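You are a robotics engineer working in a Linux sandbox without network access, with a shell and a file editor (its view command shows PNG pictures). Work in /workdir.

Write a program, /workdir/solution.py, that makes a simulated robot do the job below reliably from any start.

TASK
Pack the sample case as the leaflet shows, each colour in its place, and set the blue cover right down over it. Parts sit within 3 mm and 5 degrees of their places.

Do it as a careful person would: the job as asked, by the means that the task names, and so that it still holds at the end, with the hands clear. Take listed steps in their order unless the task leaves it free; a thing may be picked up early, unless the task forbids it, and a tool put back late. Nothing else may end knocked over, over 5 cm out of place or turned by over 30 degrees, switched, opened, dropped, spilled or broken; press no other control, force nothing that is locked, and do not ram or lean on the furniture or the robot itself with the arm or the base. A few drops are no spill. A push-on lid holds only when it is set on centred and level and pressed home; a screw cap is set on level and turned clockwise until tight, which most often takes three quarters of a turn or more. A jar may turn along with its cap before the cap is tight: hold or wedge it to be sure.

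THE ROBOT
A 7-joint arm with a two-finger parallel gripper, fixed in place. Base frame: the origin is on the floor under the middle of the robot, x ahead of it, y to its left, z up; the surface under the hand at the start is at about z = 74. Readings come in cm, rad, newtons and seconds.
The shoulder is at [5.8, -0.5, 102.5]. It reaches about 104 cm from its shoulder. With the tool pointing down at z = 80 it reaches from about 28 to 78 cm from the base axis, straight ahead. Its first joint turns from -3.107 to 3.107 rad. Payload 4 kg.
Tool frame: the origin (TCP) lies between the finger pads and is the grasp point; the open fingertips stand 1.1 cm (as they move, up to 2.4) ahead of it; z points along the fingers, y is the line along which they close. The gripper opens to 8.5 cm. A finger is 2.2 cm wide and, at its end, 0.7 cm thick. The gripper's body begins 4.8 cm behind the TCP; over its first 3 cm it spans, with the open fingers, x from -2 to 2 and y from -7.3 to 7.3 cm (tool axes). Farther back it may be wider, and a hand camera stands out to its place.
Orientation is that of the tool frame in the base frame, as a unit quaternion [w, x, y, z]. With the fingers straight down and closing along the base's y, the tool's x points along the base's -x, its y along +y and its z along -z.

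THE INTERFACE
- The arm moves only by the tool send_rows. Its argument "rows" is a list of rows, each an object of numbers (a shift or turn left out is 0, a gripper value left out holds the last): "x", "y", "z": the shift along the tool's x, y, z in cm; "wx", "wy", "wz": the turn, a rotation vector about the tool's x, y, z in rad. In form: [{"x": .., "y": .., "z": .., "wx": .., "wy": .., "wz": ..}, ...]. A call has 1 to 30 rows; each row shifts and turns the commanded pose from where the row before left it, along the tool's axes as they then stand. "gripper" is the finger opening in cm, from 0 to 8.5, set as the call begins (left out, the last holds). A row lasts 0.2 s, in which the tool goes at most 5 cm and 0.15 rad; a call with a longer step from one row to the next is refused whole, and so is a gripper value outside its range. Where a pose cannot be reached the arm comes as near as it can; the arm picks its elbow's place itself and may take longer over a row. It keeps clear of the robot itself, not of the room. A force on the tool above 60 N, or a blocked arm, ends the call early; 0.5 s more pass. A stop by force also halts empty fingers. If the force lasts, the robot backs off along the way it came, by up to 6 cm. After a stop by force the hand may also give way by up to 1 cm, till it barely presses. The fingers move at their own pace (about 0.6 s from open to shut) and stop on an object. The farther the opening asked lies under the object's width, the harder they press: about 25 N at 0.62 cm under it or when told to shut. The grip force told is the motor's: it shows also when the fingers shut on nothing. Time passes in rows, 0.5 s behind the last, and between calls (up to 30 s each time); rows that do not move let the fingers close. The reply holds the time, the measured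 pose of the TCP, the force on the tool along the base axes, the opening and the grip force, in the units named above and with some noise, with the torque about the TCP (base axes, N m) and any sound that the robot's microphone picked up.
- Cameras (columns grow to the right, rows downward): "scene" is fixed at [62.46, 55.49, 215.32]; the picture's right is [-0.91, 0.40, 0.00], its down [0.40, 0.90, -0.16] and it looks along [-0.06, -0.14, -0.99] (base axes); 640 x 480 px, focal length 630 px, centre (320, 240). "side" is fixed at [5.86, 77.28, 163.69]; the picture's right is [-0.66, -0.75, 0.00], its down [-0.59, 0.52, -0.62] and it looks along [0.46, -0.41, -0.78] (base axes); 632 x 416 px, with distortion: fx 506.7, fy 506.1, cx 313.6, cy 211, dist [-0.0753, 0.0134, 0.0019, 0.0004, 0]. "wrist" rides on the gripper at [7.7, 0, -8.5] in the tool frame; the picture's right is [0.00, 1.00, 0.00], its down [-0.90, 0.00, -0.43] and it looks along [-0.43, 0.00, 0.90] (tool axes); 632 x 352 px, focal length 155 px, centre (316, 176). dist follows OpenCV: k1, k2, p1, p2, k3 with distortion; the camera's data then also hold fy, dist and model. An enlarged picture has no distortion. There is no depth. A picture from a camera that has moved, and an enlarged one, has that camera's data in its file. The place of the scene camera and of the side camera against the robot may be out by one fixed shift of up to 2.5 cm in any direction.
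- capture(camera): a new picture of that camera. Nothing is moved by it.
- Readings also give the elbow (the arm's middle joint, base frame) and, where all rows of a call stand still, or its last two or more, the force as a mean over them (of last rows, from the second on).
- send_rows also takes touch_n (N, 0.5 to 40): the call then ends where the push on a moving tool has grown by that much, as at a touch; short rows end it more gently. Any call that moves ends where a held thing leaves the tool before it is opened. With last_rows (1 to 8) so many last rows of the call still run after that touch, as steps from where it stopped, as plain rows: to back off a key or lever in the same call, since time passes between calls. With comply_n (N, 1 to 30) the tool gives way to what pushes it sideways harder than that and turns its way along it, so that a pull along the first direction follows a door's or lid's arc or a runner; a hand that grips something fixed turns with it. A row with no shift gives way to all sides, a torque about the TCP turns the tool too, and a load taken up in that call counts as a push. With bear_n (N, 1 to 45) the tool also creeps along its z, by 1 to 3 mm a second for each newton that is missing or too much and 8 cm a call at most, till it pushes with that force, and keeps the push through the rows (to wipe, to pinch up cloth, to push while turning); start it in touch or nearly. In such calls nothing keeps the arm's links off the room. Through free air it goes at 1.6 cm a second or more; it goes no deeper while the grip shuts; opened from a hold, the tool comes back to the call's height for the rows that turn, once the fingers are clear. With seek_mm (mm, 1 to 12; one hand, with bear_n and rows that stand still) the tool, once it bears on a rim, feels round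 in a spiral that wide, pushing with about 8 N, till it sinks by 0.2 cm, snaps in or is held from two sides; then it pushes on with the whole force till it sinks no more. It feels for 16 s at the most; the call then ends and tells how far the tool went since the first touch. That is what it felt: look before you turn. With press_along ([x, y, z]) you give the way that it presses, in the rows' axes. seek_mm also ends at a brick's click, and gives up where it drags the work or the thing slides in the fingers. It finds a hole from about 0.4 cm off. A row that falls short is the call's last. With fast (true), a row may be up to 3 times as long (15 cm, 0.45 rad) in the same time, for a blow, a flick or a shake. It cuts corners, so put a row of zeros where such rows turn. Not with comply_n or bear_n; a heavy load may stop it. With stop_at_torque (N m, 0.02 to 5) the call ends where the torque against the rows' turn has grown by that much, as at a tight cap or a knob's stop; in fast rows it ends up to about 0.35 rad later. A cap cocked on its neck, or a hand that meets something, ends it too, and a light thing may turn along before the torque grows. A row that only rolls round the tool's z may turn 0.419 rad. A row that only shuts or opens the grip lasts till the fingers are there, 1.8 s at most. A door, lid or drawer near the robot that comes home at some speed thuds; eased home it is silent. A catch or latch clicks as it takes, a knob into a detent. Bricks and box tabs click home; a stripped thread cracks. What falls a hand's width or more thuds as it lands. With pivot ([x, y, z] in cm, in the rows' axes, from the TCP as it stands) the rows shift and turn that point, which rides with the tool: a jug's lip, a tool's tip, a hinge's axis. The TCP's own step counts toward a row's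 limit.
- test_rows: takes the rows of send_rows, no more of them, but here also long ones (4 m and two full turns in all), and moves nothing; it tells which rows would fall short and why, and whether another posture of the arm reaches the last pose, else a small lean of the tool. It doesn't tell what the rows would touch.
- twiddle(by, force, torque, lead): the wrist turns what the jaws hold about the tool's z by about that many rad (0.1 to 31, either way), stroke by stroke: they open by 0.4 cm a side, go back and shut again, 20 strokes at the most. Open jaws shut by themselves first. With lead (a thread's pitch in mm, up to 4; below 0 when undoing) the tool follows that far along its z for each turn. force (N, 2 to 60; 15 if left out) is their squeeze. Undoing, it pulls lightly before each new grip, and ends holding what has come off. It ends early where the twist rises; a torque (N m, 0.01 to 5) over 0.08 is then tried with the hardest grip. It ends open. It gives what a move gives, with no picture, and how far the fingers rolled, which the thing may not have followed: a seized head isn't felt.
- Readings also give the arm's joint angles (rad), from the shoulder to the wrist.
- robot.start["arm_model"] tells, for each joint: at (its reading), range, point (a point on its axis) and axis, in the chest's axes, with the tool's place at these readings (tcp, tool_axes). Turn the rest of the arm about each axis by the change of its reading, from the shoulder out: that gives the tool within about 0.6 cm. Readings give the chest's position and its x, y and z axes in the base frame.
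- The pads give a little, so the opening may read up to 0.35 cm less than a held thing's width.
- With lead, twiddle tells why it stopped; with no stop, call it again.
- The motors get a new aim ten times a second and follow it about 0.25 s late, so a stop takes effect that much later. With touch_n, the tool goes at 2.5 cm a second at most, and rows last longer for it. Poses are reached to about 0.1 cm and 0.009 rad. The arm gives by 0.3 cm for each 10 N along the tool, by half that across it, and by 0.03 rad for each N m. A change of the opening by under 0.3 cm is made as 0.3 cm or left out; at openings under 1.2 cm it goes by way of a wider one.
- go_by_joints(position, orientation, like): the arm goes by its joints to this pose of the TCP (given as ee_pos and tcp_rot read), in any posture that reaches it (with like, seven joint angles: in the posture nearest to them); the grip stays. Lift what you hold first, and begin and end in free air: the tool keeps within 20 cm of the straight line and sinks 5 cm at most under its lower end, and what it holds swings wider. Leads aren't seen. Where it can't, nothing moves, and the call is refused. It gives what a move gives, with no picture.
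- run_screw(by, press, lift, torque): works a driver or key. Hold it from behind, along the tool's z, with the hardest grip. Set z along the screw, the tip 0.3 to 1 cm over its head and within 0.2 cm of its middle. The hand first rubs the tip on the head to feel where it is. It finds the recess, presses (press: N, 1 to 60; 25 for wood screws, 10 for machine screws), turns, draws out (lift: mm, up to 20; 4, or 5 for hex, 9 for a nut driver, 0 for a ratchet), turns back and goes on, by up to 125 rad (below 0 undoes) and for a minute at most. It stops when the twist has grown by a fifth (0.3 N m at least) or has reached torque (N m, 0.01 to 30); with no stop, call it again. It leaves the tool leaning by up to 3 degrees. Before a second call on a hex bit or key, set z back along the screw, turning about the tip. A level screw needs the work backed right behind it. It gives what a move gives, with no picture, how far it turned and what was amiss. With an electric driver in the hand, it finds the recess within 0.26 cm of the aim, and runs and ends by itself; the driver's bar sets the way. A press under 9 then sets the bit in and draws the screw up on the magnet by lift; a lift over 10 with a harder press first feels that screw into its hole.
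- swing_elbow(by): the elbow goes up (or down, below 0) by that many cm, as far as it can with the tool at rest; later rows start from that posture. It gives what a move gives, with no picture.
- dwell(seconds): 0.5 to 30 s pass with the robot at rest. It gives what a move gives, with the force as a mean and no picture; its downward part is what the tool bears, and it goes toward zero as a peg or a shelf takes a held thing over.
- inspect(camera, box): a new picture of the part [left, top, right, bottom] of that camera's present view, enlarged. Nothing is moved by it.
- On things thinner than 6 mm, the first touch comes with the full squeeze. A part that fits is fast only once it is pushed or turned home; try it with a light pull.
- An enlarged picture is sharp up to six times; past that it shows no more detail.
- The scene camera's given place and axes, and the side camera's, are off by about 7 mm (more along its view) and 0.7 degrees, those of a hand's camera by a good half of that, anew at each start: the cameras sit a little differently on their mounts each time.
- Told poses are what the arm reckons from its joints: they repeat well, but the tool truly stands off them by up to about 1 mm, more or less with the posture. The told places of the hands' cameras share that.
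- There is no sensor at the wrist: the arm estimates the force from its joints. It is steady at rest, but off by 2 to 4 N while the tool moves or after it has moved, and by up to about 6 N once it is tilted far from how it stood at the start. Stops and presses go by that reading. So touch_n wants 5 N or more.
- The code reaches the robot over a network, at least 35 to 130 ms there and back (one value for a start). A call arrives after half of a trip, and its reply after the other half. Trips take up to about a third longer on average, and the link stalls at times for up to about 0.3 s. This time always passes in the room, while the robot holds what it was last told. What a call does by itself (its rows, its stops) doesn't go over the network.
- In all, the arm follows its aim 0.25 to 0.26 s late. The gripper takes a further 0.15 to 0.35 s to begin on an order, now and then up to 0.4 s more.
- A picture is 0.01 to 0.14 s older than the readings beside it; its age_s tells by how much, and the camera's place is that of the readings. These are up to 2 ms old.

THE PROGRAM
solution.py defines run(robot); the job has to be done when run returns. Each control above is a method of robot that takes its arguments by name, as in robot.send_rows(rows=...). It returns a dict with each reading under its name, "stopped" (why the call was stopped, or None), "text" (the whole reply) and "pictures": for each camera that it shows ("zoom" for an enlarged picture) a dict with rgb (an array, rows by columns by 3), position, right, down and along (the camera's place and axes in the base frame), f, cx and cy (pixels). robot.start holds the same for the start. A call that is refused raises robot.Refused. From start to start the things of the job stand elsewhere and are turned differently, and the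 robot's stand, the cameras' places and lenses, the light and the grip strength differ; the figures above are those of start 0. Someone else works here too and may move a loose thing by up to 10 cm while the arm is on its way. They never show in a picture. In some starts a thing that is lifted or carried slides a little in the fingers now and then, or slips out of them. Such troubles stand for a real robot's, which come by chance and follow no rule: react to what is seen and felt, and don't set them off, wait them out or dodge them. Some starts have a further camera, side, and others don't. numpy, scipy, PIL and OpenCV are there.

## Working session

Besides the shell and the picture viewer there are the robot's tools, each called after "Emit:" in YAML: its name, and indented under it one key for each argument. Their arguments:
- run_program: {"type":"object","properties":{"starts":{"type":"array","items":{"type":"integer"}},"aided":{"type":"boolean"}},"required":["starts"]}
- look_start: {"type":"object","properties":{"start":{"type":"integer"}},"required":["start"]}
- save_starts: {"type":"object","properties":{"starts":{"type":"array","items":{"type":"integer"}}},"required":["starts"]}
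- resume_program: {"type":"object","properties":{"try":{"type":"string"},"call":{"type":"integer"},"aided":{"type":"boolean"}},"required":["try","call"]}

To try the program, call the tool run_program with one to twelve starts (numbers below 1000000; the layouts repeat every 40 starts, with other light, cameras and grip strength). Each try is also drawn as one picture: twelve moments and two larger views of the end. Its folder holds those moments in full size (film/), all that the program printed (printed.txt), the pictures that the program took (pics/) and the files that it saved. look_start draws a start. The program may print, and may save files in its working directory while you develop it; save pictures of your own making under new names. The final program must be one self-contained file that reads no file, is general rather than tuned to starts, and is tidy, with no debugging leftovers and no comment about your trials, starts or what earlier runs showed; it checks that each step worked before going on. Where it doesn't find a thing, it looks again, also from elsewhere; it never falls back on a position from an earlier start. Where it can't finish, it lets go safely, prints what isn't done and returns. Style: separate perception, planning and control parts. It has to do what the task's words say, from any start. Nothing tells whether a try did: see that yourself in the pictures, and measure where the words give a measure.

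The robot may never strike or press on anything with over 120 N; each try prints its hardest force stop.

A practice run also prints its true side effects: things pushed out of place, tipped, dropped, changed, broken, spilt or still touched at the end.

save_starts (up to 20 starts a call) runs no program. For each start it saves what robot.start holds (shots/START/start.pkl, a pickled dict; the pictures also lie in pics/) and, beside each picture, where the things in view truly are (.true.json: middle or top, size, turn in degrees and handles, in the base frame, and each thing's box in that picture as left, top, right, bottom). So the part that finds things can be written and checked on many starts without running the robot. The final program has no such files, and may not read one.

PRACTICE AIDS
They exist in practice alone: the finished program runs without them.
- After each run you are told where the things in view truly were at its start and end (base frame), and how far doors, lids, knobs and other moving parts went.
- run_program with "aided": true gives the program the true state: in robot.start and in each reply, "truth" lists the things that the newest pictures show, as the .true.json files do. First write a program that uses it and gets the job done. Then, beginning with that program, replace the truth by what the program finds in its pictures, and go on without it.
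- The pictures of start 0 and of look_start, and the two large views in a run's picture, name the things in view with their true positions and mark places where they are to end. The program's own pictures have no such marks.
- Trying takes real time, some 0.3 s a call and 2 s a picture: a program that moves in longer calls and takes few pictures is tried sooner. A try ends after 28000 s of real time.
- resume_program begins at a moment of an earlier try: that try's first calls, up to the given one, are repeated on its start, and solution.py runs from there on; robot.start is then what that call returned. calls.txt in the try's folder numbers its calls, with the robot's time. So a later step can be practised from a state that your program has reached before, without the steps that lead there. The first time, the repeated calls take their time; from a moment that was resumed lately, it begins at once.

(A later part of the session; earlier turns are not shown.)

```bash
cd /workdir && cat src/c_view.py src/d_scene.py
```

```text
# =============================================================================
# Perception: searching and fitting shapes in pictures
# =============================================================================

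MOUNT = pose((7.686, 0.0, -8.5), np.array([[0, 1, 0], [-0.90259, 0, -0.43051],
                                           [-0.43051, 0, 0.90259]]).T)


class View:
    """A picture with the place of its camera and the parts of the hand that are in its way."""

    def __init__(self, picture, mount_error=np.zeros(6), opening=None):
        left, _, right = np.linalg.svd([picture["right"], picture["down"], picture["along"]])
        self.told = pose(picture["position"], (left @ right).T)
        self.focal = float(picture["f"])
        self.centre = np.array([picture["cx"], picture["cy"]], float)
        colours = cv2.GaussianBlur(np.asarray(picture["rgb"], np.float32) / 255, (0, 0), 0.8)
        self.tones, self.hsv = np.sqrt(colours), cv2.cvtColor(colours, cv2.COLOR_RGB2HSV)
        self.colours, self.size = colours, np.array(colours.shape[1::-1])
        self.hand = self.told @ inverse(MOUNT)
        shapes = [] if opening is None else finger_solids(opening) + body_solids(opening)[:6]
        self.screens = [shape.moved(self.hand) for shape in shapes]
        self._layers = {}
        self.correct(mount_error)

    def correct(self, mount_error):
        self.frame = nudged(self.told, mount_error)
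        self.eye = self.frame[:3, 3]

    def project(self, points):
        local = (points - self.eye) @ self.frame[:3, :3]
        return self.centre + self.focal * local[..., :2] / np.maximum(local[..., 2:], 1e-2)

    def pixels_per_cm(self, point):
        return self.focal / max((point - self.eye) @ self.frame[:3, 2], 1.0)

    @staticmethod
    def sample(image, pixels):
        """The image's values at an array of pixel places with two leading axes; 0 outside."""
        where = np.clip(pixels - 0.5, -1e4, 1e4).astype(np.float32)
        return np.concatenate([cv2.remap(image, where[first:first + 30000], None, cv2.INTER_LINEAR)
                               for first in range(0, len(where), 30000)])

    def colour_at(self, points):
        """The middling hue, saturation and value of the points."""
        colour = np.median(self.sample(self.colours, self.project(points)[None]), 1, keepdims=True)
        return cv2.cvtColor(colour, cv2.COLOR_RGB2HSV)[0, 0]

    def likeness(self, shade):
        if shade not in self._layers:
            self._layers[shade] = likeness(self.hsv, shade).astype(np.float32)
        return self._layers[shade]

    def slopes(self, blur):
        """The steps in tone along the columns and along the rows, at a blur in pixels."""
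        blur = 2 ** (round(2 * np.log2(max(blur, 0.7))) / 2)
        if blur not in self._layers:
            soft = cv2.GaussianBlur(self.tones, (0, 0), blur) * np.float32(np.hypot(blur, 1) / 3.2)
            self._layers[blur] = [cv2.Sobel(soft, -1, 1, 0), cv2.Sobel(soft, -1, 0, 1)]
        return self._layers[blur]

    def frames(self, points, border=3):
        pixels = self.project(points)
        return ((pixels > border) & (pixels < self.size - border)).all(-1)

    def unhidden(self, points, solids, margin=0.12):
        seen = np.ones(len(points), bool)
        for solid in solids:
            if solid.may_hide(self.eye, points):
                seen &= ~solid.hides(self.eye, points, margin)
        return seen

    def shown(self, swatch, shape, others):
        """The points of a swatch that tell something: in sight on the shape, or well beside it."""
        points, normals = swatch[:, :3], swatch[:, 3:]
        facing = (unit(self.eye - points) * normals).sum(1) > 0.3
        beyond = self.eye + 3 * (points - self.eye)
        telling = np.where(normals.any(1), facing & self.unhidden(points, shape.solids, -0.05),
                           self.unhidden(beyond, shape.solids, 0.2))
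        return points[telling & self.unhidden(points, others)]

    def outline(self, shape, others=()):
        """The edges of a placed shape that face the camera: points, their normals in the
        picture, the changes of colour across them, and which of them nothing else hides."""
        points, along, side, rounding, contrast = np.split(shape.edges, [3, 6, 9, 10], axis=1)
        sight = points - self.eye
        across = np.cross(along, sight)
        span = np.linalg.norm(across, axis=1, keepdims=True)
        across = unit(across) * np.sign((across * side).sum(1, keepdims=True))
        normals = unit((across @ self.frame[:3, :3])[:, :2])
        squarely = (across * side).sum(1)
        graze = np.clip(rounding / np.maximum(span, 1e-6), 0, 0.9)
        points = points + rounding * (np.sqrt(1 - graze ** 2) * across
                                      - graze * unit(sight - (sight * along).sum(1)[:, None] * along))
        keep = np.where(rounding[:, 0] > 0, squarely > 0.707, (squarely > 0.2) | ~contrast.any(1))
        keep &= span[:, 0] > 0.15 * np.linalg.norm(sight, axis=1)
        keep &= self.unhidden(points + np.minimum(0.45 * rounding, 0.15) * across,
                              shape.solids, -0.04)
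        return points[keep], normals[keep], contrast[keep], self.unhidden(points[keep], others)


def strength(steps, contrast):
    """How much steps in tone look like an edge with the expected change of colour."""
    known = contrast.any(-1)
    return np.where(known, (steps * contrast).sum(-1), np.linalg.norm(steps, axis=-1))


def colour_match(view, shape, shifts, others=()):
    """For each shift of a placed shape, how well its swatches agree with the picture."""
    sums = {1: [0.0, 0], -1: [0.0, 0]}
    for shade, sign, swatch in shape.swatches:
        points = view.shown(swatch, shape, others)
        if len(shifts) == 1:
            points = points[view.frames(points + shifts)]
        if len(points):
            values = view.sample(view.likeness(shade), view.project(shifts[:, None] + points))
            sums[sign][0] += values.mean(1)
            sums[sign][1] += 1
    good, bad = (total / max(count, 1) for total, count in sums.values())
    return good * (1 - 0.6 * bad) + np.zeros(len(shifts))


def edge_match(view, shape, shifts, blur, others=()):
    """For each shift of a placed shape, how much of its outline the picture shows."""
    points, normals, contrast, seen = view.outline(shape, others)
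    pick = np.flatnonzero(seen)[::max(1, seen.sum() // 120)]
    if len(pick) < 8:
        return np.zeros(len(shifts))
    pixels = view.project(shifts[:, None] + points[pick])
    columns, rows = (view.sample(slope, pixels) for slope in
                     view.slopes(blur * view.pixels_per_cm(points[pick].mean(0))))
    x, y = normals[pick].T[:, :, None].astype(np.float32)
    across = np.maximum(strength(x * columns + y * rows, contrast[pick].astype(np.float32)), 0)
    along = np.linalg.norm(y * columns - x * rows, axis=-1)
    return (np.maximum(across - 0.7 * along, 0) / (across + 0.12)).mean(1)


def hunt(view, shape, frames, shifts, step, others=(), count=1):
    """The likeliest poses among all shifts of all frames, best first and well apart."""
    middle = shifts.mean(0)
    shifts = shifts - middle
    rated = []
    for frame in frames:
        frame = pose(middle) @ frame
        placed = shape.moved(frame)
        colour = colour_match(view, placed, shifts, others)
        keep = np.argsort(-colour)[:250]
        rated.append((frame, placed, keep, colour[keep]))
    bar = max(0.12, 0.6 * max(colour[0] for *_, colour in rated))
    found = []
    for frame, placed, keep, colour in rated:
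        keep, colour = keep[colour > bar], colour[colour > bar]
        if len(keep):
            score = np.sqrt(colour) * edge_match(view, placed, shifts[keep], 0.7 * step, others)
            found += [(score[k], pose(shifts[keep[k]]) @ frame) for k in np.argsort(-score)[:8]]
    best = []
    for score, frame in sorted(found, key=lambda entry: -entry[0]):
        if len(best) < count and all(np.abs(frame - other).max() > 0.8 for _, other in best):
            best.append((score, frame))
    return best


def find_edges(view, points, normals, contrast, reach):
    """How far along its normal each point's edge lies in the picture, and if one was found."""
    ticks = np.arange(-np.ceil(reach) - 1.5, np.ceil(reach) + 1.6, 0.5)
    across = view.project(points)[:, None] + ticks[:, None] * normals[:, None]
    sideways = normals[:, None, ::-1] * (1, -1)
    profile = sum(view.sample(view.tones, across + k * sideways) for k in (-2, -0.7, 0.7, 2)) / 4
    steps = strength(profile[:, 4:] - profile[:, :-4], contrast[:, None])
    before, peak, after, ticks = steps[:, :-2], steps[:, 1:-1], steps[:, 2:], ticks[3:-3]
    merit = np.where((peak >= before) & (peak > after) & (peak > 0.02),
                     peak / (np.abs(peak) + 0.1) * np.exp(-0.7 * (ticks / reach) ** 2), 0)
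    best = np.arange(len(points)), merit.argmax(1)
    bend = np.minimum(before[best] - 2 * peak[best] + after[best], -1e-6)
    fine = np.clip(0.25 * (before[best] - after[best]) / bend, -0.3, 0.3)
    return ticks[best[1]] + fine, merit[best] > 0


@dataclass
class Fit:
    frame: np.ndarray
    support: float      # share of the edges in view that were found where they belong
    in_view: float      # share of the edges that are in view
    colour: float       # agreement of the colours
    doubt: np.ndarray = None    # covariance of the pose, along the anchor's axes

    @property
    def merit(self):
        return self.support * np.sqrt(self.colour) * min(1.0, 0.4 + self.in_view)


def fit(views, shape, frame, spread, others=(), reach=0.4, anchor=None):
    """Move a shape from frame until its edges lie on those in the pictures.

    spread tells how far it may move along and about the axes of anchor (its own if None).
    """
    anchor = frame if anchor is None else anchor
    spread, home, moves = np.array(spread, float), inverse(anchor) @ frame, np.zeros(6)
    for part in (1.0, 0.7, 0.45, 0.3, 0.2, 0.2):
        current = nudged(anchor, moves * spread)
        placed = shape.moved(current @ home)
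        blocks, edge_count, seen_count = [], 0, 0
        for view in views:
            points, normals, contrast, seen = view.outline(placed, [*others, *view.screens])
            seen &= view.frames(points)
            edge_count, seen_count = edge_count + len(points), seen_count + seen.sum()
            if seen.sum() < 6:
                continue
            points, normals, contrast = points[seen], normals[seen], contrast[seen]
            scale = view.pixels_per_cm(points.mean(0))
            pixels = max(2.0, part * reach * scale)
            offsets, found = find_edges(view, points, normals, contrast, pixels)
            local, here = place(inverse(current), points), view.project(points)
            rates = [((view.project(place(nudged(current, 1e-3 * step), local)) - here)
                      * normals).sum(1) * 1e3 for step in np.diag(spread)]
            noise = np.full(len(points), max(0.5, 0.25 * pixels))
            limit = np.full(len(points), max(1.3, 0.06 * scale))
            blocks.append(np.column_stack([*rates, offsets, noise, limit])[found])
        if not blocks or sum(map(len, blocks)) < 6:
            return Fit(frame, 0.0, 0.0, 0.0)
        table = np.vstack(blocks)
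        rates, (offsets, noise, limit), step = table[:, :6], table[:, 6:].T, np.zeros(6)
        for _ in range(6):
            weights = 0.25 / (noise ** 2 + (offsets - rates @ step) ** 2)
            doubt = np.linalg.inv(rates.T * weights @ rates + np.eye(6))
            step = doubt @ (rates.T * weights @ offsets - moves)
        moves += step
    frame = nudged(anchor, moves * spread) @ home
    placed = shape.moved(frame)
    colour = max(colour_match(view, placed, np.zeros((1, 3)), [*others, *view.screens])[0]
                 for view in views)
    return Fit(frame, (np.abs(offsets - rates @ step) < limit).sum() / seen_count,
               seen_count / edge_count, colour, doubt * np.outer(spread, spread))


# =============================================================================
# Perception: what is where
# =============================================================================

ON_ITS_SIDE = turn((np.pi / 2, 0, 0))
# How a thing may rest on a level face: its frame, and the turn after which it looks the same.
RESTS = {
    "case": [(np.eye(4), 2 * np.pi)], "leaflet": [(np.eye(4), 2 * np.pi)],
    "rack": [(np.eye(4), np.pi)], "cover": [(np.eye(4), np.pi)],
    "bobbin": [(np.eye(4), 0), (pose(SIZES["bobbin"][0] / 2 * UP, ON_ITS_SIDE), np.pi)],
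    "reel": [(np.eye(4), 0), (pose(SIZES["reel"][0] / 2 * UP, ON_ITS_SIDE), np.pi)],
    "card": [(pose(SIZES["card"][1] / 2 * UP, ON_ITS_SIDE), 2 * np.pi)]}
SURE = 0.4                                      # the merit from which a fit is believed


def best_order(colours, names):
    """The order of the names that suits the colours best, and its lead over the next best."""
    misses = {name: [-np.log(likeness(colour, name)) for colour in colours] for name in names}
    costs = sorted((sum(misses[name][i] for i, name in enumerate(order)), order)
                   for order in permutations(names))
    return costs[0][1], costs[1][0] - costs[0][0]


def candidates(view, shape, rest, period, spots, step):
    """Scored poses of a shape that rests somewhere on a grid of spots."""
    resting = shape.moved(rest)
    shade, _, swatch = resting.swatches[0]
    hub = swatch[:, :3].mean(0)
    size = np.linalg.norm(resting.edges[:, :2] - hub[:2], axis=1).max()
    yaws = np.linspace(0, period, max(1, int(period * size / step / 1.6)), endpoint=False)
    frames = [upright((0, 0, 0), yaw) @ pose((-hub[0], -hub[1], 0)) @ rest for yaw in yaws]
    share = view.sample(view.likeness(shade), view.project(spots + hub[2] * UP))
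    share = cv2.GaussianBlur(share, (0, 0), min(0.3 * size, 2.0) / step)
    count, labels = cv2.connectedComponents((share > 0.25).astype(np.uint8))
    patches = sorted(range(1, count), key=lambda label: -share[labels == label].max())
    return [entry for label in patches[:8]
            for entry in hunt(view, shape, frames, spots[labels == label], step, count=2)]


class Scene:
    """What is known of the things on the table."""

    def __init__(self):
        self.table = NOMINAL_TABLE
        self.leaflet, self.case = Thing("leaflet"), Thing("case")
        self.cover, self.rack = Thing("cover"), Thing("rack")
        self.parts = [Thing(kind, colour) for kind in PALETTE for colour in PALETTE[kind]]
        self.things = [self.leaflet, self.case, self.cover, self.rack, *self.parts]

    def solids(self, *left_out):
        return [solid for thing in self.things if thing not in left_out
                for solid in thing.solids()]

    def missing(self):
        return [thing for thing in self.things if thing.frame is None]

    def riders(self, thing):
        return [part for part in self.parts if part.packed and thing is self.case]

    def covered_by(self, thing):
        return self.riders(self.case) if thing is self.cover else []

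    def put(self, thing, frame):
        for rider in self.riders(thing):
            rider.frame = frame @ inverse(thing.frame) @ rider.frame
        thing.frame = frame

    def rack_seats(self):
        return [upright((x, 0, RACK_FLOOR), np.pi / 2) for x in RACK_SLOTS]

    def _looks(self, thing):
        """The thing's shape with what it carries, and the solids of all else."""
        shape, riders = thing.shape, self.riders(thing)
        for rider in riders:
            shape += rider.shape.moved(inverse(thing.frame) @ rider.frame)
        if thing is self.rack:
            for seat in self.rack_seats():
                shape += shape_of("card").moved(seat)
            riders = [part for part in self.parts if part.kind == "card"]
        return shape, self.solids(thing, *riders)

    def _named(self, view, thing, frame):
        """Whether the thing's colour suits what is seen at frame better than its fellows'."""
        if not thing.colour:
            return True
        placed, hiding = thing.shape.moved(frame), [*self.solids(thing), *view.screens]
        points = view.shown(placed.swatches[0][2], placed, hiding)
        points = points[view.frames(points)]
        if not len(points):
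            return False
        colour = view.colour_at(points)
        return max(PALETTE[thing.kind], key=lambda name: likeness(colour, name)) == thing.colour

    def _fit_resting(self, views, thing, frame, reach, slack):
        shape, others = self._looks(thing)
        middle = place(frame, shape.solids[0].frame[:3, 3])
        return fit(views, shape, frame, (1, 1, slack, 0.02 * slack, 0.02 * slack, 0.2), others,
                   reach, pose(middle))

    def search(self, views, thing, near=None, radius=110.0, slack=0.05):
        """Find a thing that rests on the table. slack is the doubt about the camera's height."""
        shape, _ = self._looks(thing)
        step = 0.25 if thing in self.parts else 0.6
        ticks = np.arange(-radius, radius, step)
        middle = (0, 0) if near is None else near[:2]
        found = []
        for view in views:
            spots = np.dstack([*np.meshgrid(middle[0] + ticks, middle[1] + ticks),
                               np.full((len(ticks),) * 2, self.table)])
            shown = view.frames(spots[::8, ::8], -40) & (
                np.linalg.norm(spots[::8, ::8] - view.eye, axis=2) < 90)
            if shown.any():
                rows, columns = (slice(max(0, 8 * k.min() - 8), 8 * k.max() + 8)
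                                 for k in np.nonzero(shown))
                found += [(score, frame, view) for rest, period in RESTS[thing.kind]
                          for score, frame in candidates(view, shape, rest, period,
                                                         spots[rows, columns], step)]
        best = None
        for _, frame, view in sorted(found, key=lambda entry: -entry[0])[:6]:
            result = self._fit_resting([view], thing, frame, 1.5 * step, slack)
            if (result.merit > (best.merit if best else SURE) and result.in_view > 0.4
                    and self._named(view, thing, result.frame)):
                best = result
        if best:
            self.put(thing, best.frame)
        return best

    def search_rack(self, views):
        """Tell which card stands in which slot of the rack."""
        seats = [self.rack.frame @ seat for seat in self.rack_seats()]
        colours = []
        for seat in seats:
            points = place(seat, lattice((-1.5, -0.5, 0.5, 1.5), [0], (4.6, 5.0, 5.4)))
            shown = [view for view in views if view.frames(points).all()]
            if not shown:
                return
            colours.append(max(shown, key=lambda v: unit(v.eye - points[0])[2]).colour_at(points))
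        order, _ = best_order(colours, PALETTE["card"])
        for card in self.parts:
            if card.kind == "card":
                card.frame = seats[order.index(card.colour)]

    def share_in_view(self, view, thing, also=()):
        shape, others = self._looks(thing)
        points, _, _, seen = view.outline(shape.moved(thing.frame), [*others, *also, *view.screens])
        return (seen & view.frames(points)).sum() / max(len(points), 1)

    def confirm(self, view, thing, reach=0.4, spread=None):
        """Look for a thing where it is thought to be, and bring that up to date if it is there."""
        if spread is None and thing.kind == "card" and lean_of(thing.frame) < 0.3:
            spread = (0.3, 0.15, 0.03, 0.06, 0.01, 0.04)
        if spread is None:
            result = self._fit_resting([view], thing, thing.frame, reach, 0.03)
        else:
            shape, others = self._looks(thing)
            result = fit([view], shape, thing.frame, spread, others, reach)
        if result.merit < SURE or not self._named(view, thing, result.frame):
            return None
        self.put(thing, result.frame)
        return result

    def in_hand(self, view, thing, grasp):
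        """Where a held thing is: as it was grasped, unless the picture shows it has slid."""
        expected = view.hand @ inverse(grasp.hand)
        pads = pose(place(expected, grasp.contact), view.hand[:3, :3])
        level = pose(pads[:3, 3], hand_axes(hand_angles(pads)[0], 0))
        steady = fit([view], thing.shape, expected, (0.1, 0.05, 0.01, 0.01, 0.004, 0.01), (),
                     0.25, level)
        loose_spread = (0.4, 0.05, 0.4, 0.015, 0.15, 0.015)
        loose = fit([view], thing.shape, expected, loose_spread, (), 0.5, pads)
        if max(steady.support, loose.support) < 0.7:
            ticks = np.arange(-2.0, 2.1, 0.2)
            shifts = lattice(ticks, [0], ticks) @ pads[:3, :3].T
            frames = [nudged(pads, np.r_[0, 0, 0, 0, angle, 0]) @ inverse(pads) @ expected
                      for angle in np.arange(-0.6, 0.61, 0.06)]
            for _, frame in hunt(view, thing.shape, frames, shifts, 0.2, view.screens, 3):
                other = fit([view], thing.shape, frame, loose_spread, (), 0.3, pads)
                loose = max(loose, other, key=lambda result: result.support)
        return steady if steady.support > loose.support - 0.08 else loose

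    def read_leaflet(self, views):
        """Give each part the place that the leaflet draws it in. Tells whether that was clear."""
        result = fit(views, self.leaflet.shape, self.leaflet.frame,
                     (1, 1, 0.3, 0.02, 0.01, 0.05), (), 0.8)
        if result.support < 0.7:
            return False
        self.leaflet.frame = result.frame
        sheet, grid = result.frame @ SHEET_ON_EASEL, lattice(*[np.linspace(-1, 1, 7)] * 2, [0])
        for kind, (spots, half) in SHEET_PARTS.items():
            colours = []
            for spot in spots:
                points = place(sheet, grid * (*half, 0) + (*spot, 0))
                shown = [view for view in views
                         if (view.frames(points) & view.unhidden(points, view.screens)).all()]
                if not shown:
                    return False
                colours.append(max(shown, key=lambda view: view.focal).colour_at(points))
            order, lead = best_order(colours, PALETTE[kind])
            if lead < 1.0:
                return False
            for part in self.parts:
                if part.kind == kind:
                    part.seat = order.index(part.colour)
        return True


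def calibrate(views, scene):
    """The hand camera's true seat, the table's height and the case's pose, from several views."""
    shape, others = scene.case.shape, scene.solids(scene.case)
    sightings = []
    for view in views:
        result = fit([view], shape, scene.case.frame, (2, 2, 2, 0.05, 0.05, 0.1), others, 1.0)
        result = fit([view], shape, result.frame, (2, 2, 2, 0.05, 0.05, 0.1), others, 0.2)
        if result.support > 0.6 and result.in_view > 0.5:
            doubt = result.doubt + np.diag([0.04] * 3 + [0.0015] * 3) ** 2
            sightings.append((view.told, inverse(view.frame) @ result.frame,
                              np.linalg.inv(np.linalg.cholesky(doubt))))
    if len(sightings) < 3:
        return None

    def misfit(values):
        case = upright(values[6:9], values[9])
        errors = [weight @ step_between(case, nudged(told, values[:6]) @ seen)
                  for told, seen, weight in sightings]
        return np.r_[np.ravel(errors), values[:6] / ([0.6] * 3 + [0.01] * 3), (values[8] - NOMINAL_TABLE) / 0.15]

    guess = np.r_[np.zeros(6), scene.case.frame[:3, 3], yaw_of(scene.case.frame)]
    solution = least_squares(misfit, guess, loss="soft_l1", f_scale=2.0)
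    return solution.x[:6], upright(solution.x[6:9], solution.x[9]), np.abs(solution.fun).max()
```

```bash
cd /workdir && cat src/e_plan.py src/f_grasp.py src/g_control.py
```

```text
# =============================================================================
# Planning
# =============================================================================


class Arm:
    """Reach and joint angles of the arm, reckoned with its elbow up."""
    LOW = np.array([-2.9, -2.0, -1.0, 0.33, -2.0, 0.25, -2.85])
    HIGH = np.array([2.9, 2.0, 1.0, 2.42, 2.0, 1.95, 2.85])

    def __init__(self, start):
        model = start["arm_model"]
        joints = np.array(model["point"])
        self.shoulder = np.array([*joints[0, :2], joints[1, 2]]) + start["chest position"]
        self.upper = np.linalg.norm(joints[3] - joints[1])
        self.fore = np.linalg.norm(joints[5] - joints[3])
        self.hand = np.linalg.norm(joints[5] - model["tcp"])

    def polar(self, point):
        x, y = point[:2] - self.shoulder[:2]
        return np.hypot(x, y), np.arctan2(y, x)

    def point(self, radius, azimuth, height):
        return np.array([self.shoulder[0] + radius * np.cos(azimuth),
                         self.shoulder[1] + radius * np.sin(azimuth), height])

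    def joints(self, frames):
        frames = np.asarray(frames).reshape(-1, 4, 4)
        tool_y, tool_z = frames[:, :3, 1], frames[:, :3, 2]
        wrist = frames[:, :3, 3] - self.hand * tool_z - self.shoulder
        span = np.linalg.norm(wrist, axis=1)
        swing = np.arctan2(wrist[:, 1], wrist[:, 0])
        elbow = np.arccos(np.clip((span ** 2 - self.upper ** 2 - self.fore ** 2)
                                  / (2 * self.upper * self.fore), -1, 1))
        lift = np.arccos(wrist[:, 2] / span) - np.arctan2(self.fore * np.sin(elbow),
                                                          self.upper + self.fore * np.cos(elbow))
        slope = lift + elbow
        forearm = np.stack([np.sin(slope) * np.cos(swing), np.sin(slope) * np.sin(swing),
                            np.cos(slope)], 1)
        sideways = np.stack([-np.sin(swing), np.cos(swing), 0 * swing], 1)
        bend = np.arccos(np.clip((forearm * tool_z).sum(1), -1, 1))
        hinge = unit(np.cross(forearm, tool_z))
        twist = np.arctan2((np.cross(hinge, sideways) * forearm).sum(1), (hinge * sideways).sum(1))
        roll = np.arctan2((np.cross(hinge, tool_y) * tool_z).sum(1), -(hinge * tool_y).sum(1))
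        return np.stack([swing, lift, 0 * swing, elbow, twist, bend, roll], 1)

    def ease(self, frames):
        """The least room that any joint has left at any of the frames; below 0 is out of reach."""
        return self.eases(frames).min()

    def eases(self, frames):
        joints = self.joints(frames)
        return np.minimum(joints - self.LOW, self.HIGH - joints).min(1)

    def follows(self, frames, slack=0.12):
        jumps = np.abs(np.diff(self.joints(frames), axis=0))
        return self.ease(frames) > -slack and (jumps < 1.0).all()


def skin_of(solids, spacing):
    return np.vstack([solid.skin(spacing) for solid in solids])


def clearance(points, obstacles):
    """The least distance between the points and any of the solids."""
    points = points.reshape(-1, 3)
    least = 10.0
    for solid in obstacles:
        near = np.abs(points - solid.frame[:3, 3]).max(1) < np.linalg.norm(solid.half) + least
        if near.any():
            least = min(least, solid.distance(points[near]).min())
    return least


@cache
def finger_skin(opening):
    return skin_of(finger_solids(opening), 0.75)


@cache
def body_skin(opening):
    return skin_of(body_solids(opening) + CAMERA_SOLIDS, 1.6)


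def hand_skin(opening):
    opening = round(opening, 1)
    return np.vstack([finger_skin(opening)[::3], body_skin(opening)])


def line(start, end, stride, twist=0.12):
    """Frames along the straight way from start (left out) to end."""
    step = step_between(start, end)
    count = int(np.ceil(max(np.linalg.norm(step[:3]) / stride,
                            np.linalg.norm(step[3:]) / twist, 1)))
    return [nudged(start, step * i / count) for i in range(1, count + 1)]


def eased(start, end):
    """Frames along the straight way from start to end, in small steps at first."""
    step = step_between(start, end)
    length, gone, frames = np.linalg.norm(step[:3]), 0.0, []
    while gone < length:
        gone = min(gone + np.clip(0.5 * gone, 0.4, 2.0), length)
        frames.append(nudged(start, step * gone / length))
    return frames


def sweeps(arm, start, end):
    """The ways round the shoulder from start to end: one for each sense of the wrist's turn."""
    first, last = (np.array([*arm.polar(f[:3, 3]), f[2, 3], *hand_angles(f)]) for f in (start, end))
    change = last - first
    change[3] = wrap(change[3])
    for spin in (change[3], change[3] - np.copysign(2 * np.pi, change[3])):
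        change[3] = spin
        length = np.linalg.norm([change[0], change[1] * max(first[0], last[0]), change[2]])
        count = int(np.ceil(max(length / 3.5, np.linalg.norm(change[3:]) / 0.12, 1)))
        states = [first + change * i / count for i in range(1, count + 1)]
        yield [pose(arm.point(*state[:3]), hand_axes(*state[3:])) for state in states]


def aloft(frame, skin, floor):
    """The frame, raised if need be until all of skin is above floor."""
    return raised(frame, max(0.0, floor - place(frame, skin)[:, 2].min()))


def route(arm, start, end, skin, obstacles):
    """Frames that lead round the shoulder from start to end, nearer to it if they must."""
    def drawn_in(frame, limit):
        radius, azimuth = arm.polar(frame[:3, 3])
        return pose(arm.point(min(radius, limit), azimuth, frame[2, 3]), frame[:3, :3])

    def through(stops):
        frames = [start]
        for stop in stops:
            if np.abs(stop - frames[-1]).max() > 1e-6:
                ways = [way for way in sweeps(arm, frames[-1], stop)
                        if arm.follows([frames[-1], *way])]
                if not ways:
                    return None
                frames += ways[0]
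        return frames[1:]

    needed = min(1.2, min(clearance(place(frame, skin), obstacles) for frame in (start, end)) - 0.1)
    for limit in (200, 72, 66, 60, 52, 44):
        frames = through([drawn_in(start, limit), drawn_in(end, limit), end])
        if frames and clearance(np.array([place(f, skin) for f in frames]), obstacles) > needed:
            return frames
    return None


def viewpoints(arm, points, distance, obstacles, floor, facing=UP, spin=np.pi):
    """Hand frames, best first, from which the hand camera has a clear view of the points.

    The camera is to stand about distance from them in the direction facing. spin is the
    wanted yaw of the hand, counted from the way out from the shoulder.
    """
    middle = points.mean(0)
    azimuth = arm.polar(middle)[1]
    options = []
    for swivel, tilt, slope in product(np.radians(np.arange(-165, 166, 15)),
                                       np.radians(np.arange(-70, 31, 10)), (-0.65, -0.4, -0.15)):
        frame = pose(axes=hand_axes(azimuth + np.pi + swivel, tilt))
        sight = (frame @ MOUNT)[:3, :3] @ unit(np.array([0, slope, 1]))
        frame[:3, 3] = middle - distance * sight - place(frame, MOUNT[:3, 3])
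        local = place(inverse(frame @ MOUNT), points)
        slopes = local[:, :2] / np.maximum(local[:, 2:], 1e-2)
        cut_off = (np.abs(slopes[:, 0]) > 1.5) | (slopes[:, 1] < -1.05) | (slopes[:, 1] > 0.14)
        options.append((3 * cut_off.mean() + np.linalg.norm(sight + facing)
                        + 0.3 * abs(np.pi + swivel - spin) + 0.2 * abs(slope + 0.4), frame))
    skin = hand_skin(8.5)
    for _, frame in sorted(options, key=lambda option: option[0]):
        shell = place(frame, skin)
        if (arm.ease(frame) > 0.05 and shell[:, 2].min() > floor
                and clearance(shell, obstacles) > 3.0):
            yield frame


@dataclass(eq=False)
class Grasp:
    """A way to hold a thing. hand is the hand's frame in the thing's frame."""
    hand: np.ndarray
    contact: np.ndarray     # the point of the thing that lies between the pads
    width: float
    approach: float         # the opening on the way to the thing
    release: float          # the opening to let go with
    cost: float


# The turn of the hand about the thing's z, the width between the pads, the openings to come and
# to let go with, the heights of the contact with how far the fingertips pass it, and a cost.
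GRIPS = {
    "bobbin": [(0, 2.6, 4.6, 3.3, ((4.0, 1.3), (4.0, 0.7), (3.7, 0.3)), 0.0)],
    "reel": [(0, 5.4, 7.2, 6.1, ((1.2, 0.8), (1.4, 0.6), (1.6, 0.4)), 0.0)],
    "card": [(0, 0.7, 2.3, 1.25, ((4.7, 0.9), (4.8, 0.5)), 0.0),
             (np.pi / 2, 5.0, 6.6, 5.7, ((4.5, 1.0), (4.3, 0.4), (3.9, -0.4), (3.7, -0.7)), 3.0)],
    "cover": [(0, 1.8, 4.2, 3.2, ((8.2, 0.85), (8.45, 0.6), (8.6, 0.4)), 0.0),
              (np.pi / 2, 7.0, 8.5, 8.2, ((8.2, 0.85), (8.45, 0.6), (8.6, 0.4)), 0.6)]}
HOVER = 7.0


@cache
def grasps_of(kind):
    grasps = []
    for heading, width, approach, release, bites, cost in GRIPS[kind]:
        for (rank, (height, bite)), tilt in product(enumerate(bites), range(-70, 31, 5)):
            axes = hand_axes(heading, np.radians(tilt))
            tcp = height * UP - (fingertip(width) - bite) * axes[:, 2]
            grasps.append(Grasp(pose(tcp, axes), height * UP, width, approach, release,
                                cost + 0.35 * rank + (abs(tilt) / 40) ** 1.5 * (1 + (tilt > 0))))
    return sorted(grasps, key=lambda grasp: grasp.cost)


def equivalents(kind, frame, overturned=False):
    """The frames in which a thing looks just as it does in frame."""
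    frames = [frame @ upright((0, 0, 0), yaw) for yaw in
              np.linspace(0, 2 * np.pi, 24 if kind in LABELS else 2, endpoint=False)]
    if overturned and kind in LABELS:
        frames += [f @ pose(SIZES[kind][2] * UP, np.diag([1.0, -1, -1])) for f in frames]
    return frames


def centred(hold, grasp):
    """A thing's frame in the hand's frame, as the closing pads will leave it."""
    planned = inverse(grasp.hand)
    contact = place(hold, grasp.contact) * (1, 0, 1)
    squared = np.cross(hold[:3, :3] @ planned[1, :3], (0, 1, 0))
    axes = turn(squared) @ hold[:3, :3]
    return pose(contact - axes @ grasp.contact, axes)


class Planner:
    """Chooses how to hold a thing so that it can be both picked up and set down."""

    def __init__(self, arm, scene):
        self.arm, self.scene = arm, scene

    def _room(self, hand, grasp, opening, thing_frame, thing):
        """The least gap that the fingers and the hand leave, on their way down and closing."""
        table, others = self.scene.table, self.scene.solids(thing, *self.scene.covered_by(thing))
        own = [solid.moved(thing_frame) for solid in thing.shape.solids]
        tips = place(hand, finger_skin(grasp.width))
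        fingers, body = place(hand, finger_skin(opening)), place(hand, body_skin(opening))
        below = min(tips[:, 2].min() - table + 0.1, (body[:, 2].min() - table) / 3)
        if below < 0.3:
            return below - 0.3
        if thing.kind == "cover" and own[0].distance(tips).min() < 0.2:
            return -1.0
        beside = [solid for solid in others if solid.frame[2, 3] > table + DECK + 0.5]
        low = [solid for solid in others if solid.frame[2, 3] <= table + DECK + 0.5]
        falling = np.vstack([fingers + lift * UP for lift in (0, 1.5, 3)])
        return min(clearance(np.vstack([tips, falling]), beside),
                   3 * clearance(np.vstack([tips, falling]), low) - 0.4,
                   clearance(np.vstack([body, body + HOVER * UP]), others + own) - 0.4)

    def best_stance(self, thing, grasp, frames, opening):
        """Of the thing's frames, the one where the hand takes the grasp most easily: cost, frame."""
        hands = np.array(frames) @ grasp.hand
        above = hands + pose(HOVER * UP) - np.eye(4)
        eases = np.minimum(self.arm.eases(hands), self.arm.eases(above))
        costs = (3 * np.maximum(0.3 - eases, 0) + 0.08 * np.abs(self.arm.joints(hands)[:, 6])
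                 + 1.5 * np.arccos(np.clip(-hands[:, 2, 2], -1, 1)) ** 4 + 8 * hands[:, 2, 1] ** 2)
        best = np.inf, None
        for k in np.argsort(costs):
            if eases[k] > -0.1 and abs(hands[k, 2, 1]) < 0.3 and costs[k] < best[0]:
                room = self._room(hands[k], grasp, opening, frames[k], thing)
                cost = costs[k] + 1.2 * np.exp(-room / 0.5)
                if room > 0.05 and cost < best[0]:
                    best = cost, frames[k]
        return best

    def sidelong(self, thing, grasp, over, floor):
        """A hand frame near over from which the camera sees the case past the thing it holds."""
        load = [solid.moved(inverse(grasp.hand)) for solid in thing.shape.solids]
        screens = load + body_solids(grasp.width)[:6]
        skin = np.vstack([skin_of(load, 3.0), hand_skin(grasp.width)])
        deck = place(self.scene.case.frame, lattice(np.linspace(-12, 12, 7), (-7, -2, 2, 7), [DECK]))
        options = []
        for reach, way in product((14, 19, 24), spokes(12)):
            frame = pose(over[:3, 3] + reach * way, over[:3, :3])
            if self.arm.ease(frame) > 0 and clearance(place(frame, skin),
                                                      self.scene.leaflet.solids()) > 2:
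                points = place(inverse(frame), deck)
                local = place(inverse(MOUNT), points)
                seen = (np.abs(local[:, :2]) < (1.9, 1.1) * local[:, 2:]).all(1)
                for solid in screens:
                    seen &= ~solid.hides(MOUNT[:3, 3], points, 0.3)
                options.append((min(seen.mean(), 0.7) - 0.01 * reach, frame))
        return max(options, key=lambda option: option[0])[1] if options else over

    def transfer(self, thing, goal, start=None):
        """The cheapest way to bring a thing to goal: its cost, the grasp, and the two frames."""
        starts = equivalents(thing.kind, thing.frame if start is None else start, True)
        best = np.inf, None, None, None
        for grasp in grasps_of(thing.kind):
            if grasp.cost < best[0]:
                taking, taken = self.best_stance(thing, grasp, starts, grasp.approach)
                if grasp.cost + taking < best[0]:
                    setting, seated = self.best_stance(thing, grasp, equivalents(thing.kind, goal),
                                                       grasp.release)
                    if grasp.cost + taking + setting < best[0]:
                        best = grasp.cost + taking + setting, grasp, taken, seated
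        return best


# =============================================================================
# Control
# =============================================================================


class Hand:
    """Moves the tool and takes pictures. Keeps track of the pose that was last commanded."""
    ROW_KEYS = ("x", "y", "z", "wx", "wy", "wz")

    def __init__(self, robot, arm):
        self.robot, self.arm = robot, arm
        self.reading = robot.start
        self.mount_error = np.zeros(6)
        # The camera's told pose is finer than the tool's; the tool's is kept in step with it.
        self.shift, self.skew = np.zeros(3), np.eye(3)
        self.aim = self.frame
        self.lens = robot.start["pictures"]["wrist"]
        self.size = np.array(self.lens["rgb"].shape[1::-1])
        self.window = [int(v) for v in np.tile(self.size, 2) * (0.25, 0.06, 0.75, 0.56)]

    @property
    def frame(self):
        w, x, y, z = self.reading["tcp_rot"]
        return pose(self.reading["ee_pos"] + self.shift,
                    self.skew @ Rotation.from_quat([x, y, z, w]).as_matrix())

    @property
    def opening(self):
        return float(np.clip(self.reading["width"], 0.0, 8.5))

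    def elbow_up(self):
        apart = wrap(self.reading["joint angles"] - self.arm.joints(self.frame)[0])
        return np.abs(apart).max() < 1.0

    def _rows(self, frames):
        return [dict(zip(self.ROW_KEYS, map(float, step_between(a, b))))
                for a, b in zip([self.aim, *frames], frames)]

    def _send(self, frames, **options):
        self.reading = self.robot.send_rows(rows=self._rows(frames), **options)
        if self.reading["stopped"]:
            self.aim = self.frame
        else:
            self.aim = frames[-1]
        return self.reading["stopped"]

    def _settle_aim(self):
        error = step_between(self.aim, self.frame)
        astray = np.linalg.norm(error[:3]) > 0.4 or np.linalg.norm(error[3:]) > 0.03
        self.aim = nudged(self.aim, error * (1.0 if astray else 0.15))

    def can_follow(self, frames):
        frames = frames[::-1][::int(np.ceil(len(frames) / 30))][::-1]
        return "would fall short" not in self.robot.test_rows(rows=self._rows(frames))["text"]

    def follow(self, frames, **options):
        """Go through frames in free air."""
        for first in range(0, len(frames), 30):
            stopped = self._send(frames[first:first + 30], **options)
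            if stopped:
                raise Trouble(stopped)
        self._settle_aim()

    def go(self, target, stride=2.0, **options):
        self.follow(line(self.aim, target, stride), **options)

    def feel(self, target, force, stride):
        """Go straight to target and tell whether something was touched on the way."""
        start = self.aim
        frames = line(start, target, stride)
        for first in range(0, len(frames), 30):
            if self._send(frames[first:first + 30], touch_n=force):
                way = unit(target[:3, 3] - start[:3, 3])
                gone = (self.frame[:3, 3] - start[:3, 3]) @ way
                self.aim = pose(start[:3, 3] + gone * way, target[:3, :3])
                if np.linalg.norm(self.aim[:3, 3] - self.frame[:3, 3]) > 0.3:
                    self.aim = self.frame
                return True
        return False

    def grip(self, opening):
        self._send([self.aim], gripper=float(opening))

    def swing_to(self, target):
        """Go to target by the joints, which also brings the elbow up."""
        x, y, z, w = Rotation.from_matrix(self.skew.T @ target[:3, :3]).as_quat()
        try:
            self.reading = self.robot.go_by_joints(
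                position=(target[:3, 3] - self.shift).tolist(),
                orientation=[float(w), float(x), float(y), float(z)],
                like=self.arm.joints(target)[0].tolist())
        except self.robot.Refused as refusal:
            raise Trouble(str(refusal))
        self.aim = target
        self._settle_aim()
        if self.reading["stopped"]:
            raise Trouble(self.reading["stopped"])

    def picture(self, points=None, box=None):
        """A picture from the hand camera, enlarged to the points or the box if given."""
        if points is not None:
            box = self._box_round(points)
        if box is None:
            picture = self.robot.capture(camera="wrist")["pictures"]["wrist"]
        else:
            picture = self.robot.inspect(camera="wrist", box=box)["pictures"]["zoom"]
        view = View(picture, self.mount_error, self.opening)
        before = self.frame
        shift, skew = view.hand[:3, 3] - before[:3, 3], view.hand[:3, :3] @ before[:3, :3].T
        self.shift, self.skew = self.shift + shift, skew @ self.skew
        self.aim = pose(self.aim[:3, 3] + shift, skew @ self.aim[:3, :3])
        return view

    def _box_round(self, points):
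        lens, size = self.lens, self.size
        local = place(inverse(nudged(self.frame @ MOUNT, self.mount_error)), points)
        pixels = [lens["cx"], lens["cy"]] + lens["f"] * local[:, :2] / np.maximum(local[:, 2:], 0.1)
        low, high = np.clip(pixels.min(0) - 5, 0, size), np.clip(pixels.max(0) + 5, 0, size)
        extent = size * np.clip(((high - low) / size).max(), 1 / 6, 1)
        corner = np.clip((low + high - extent) / 2, 0, size - extent)
        return [int(round(v)) for v in (*corner, *(corner + extent))]
```

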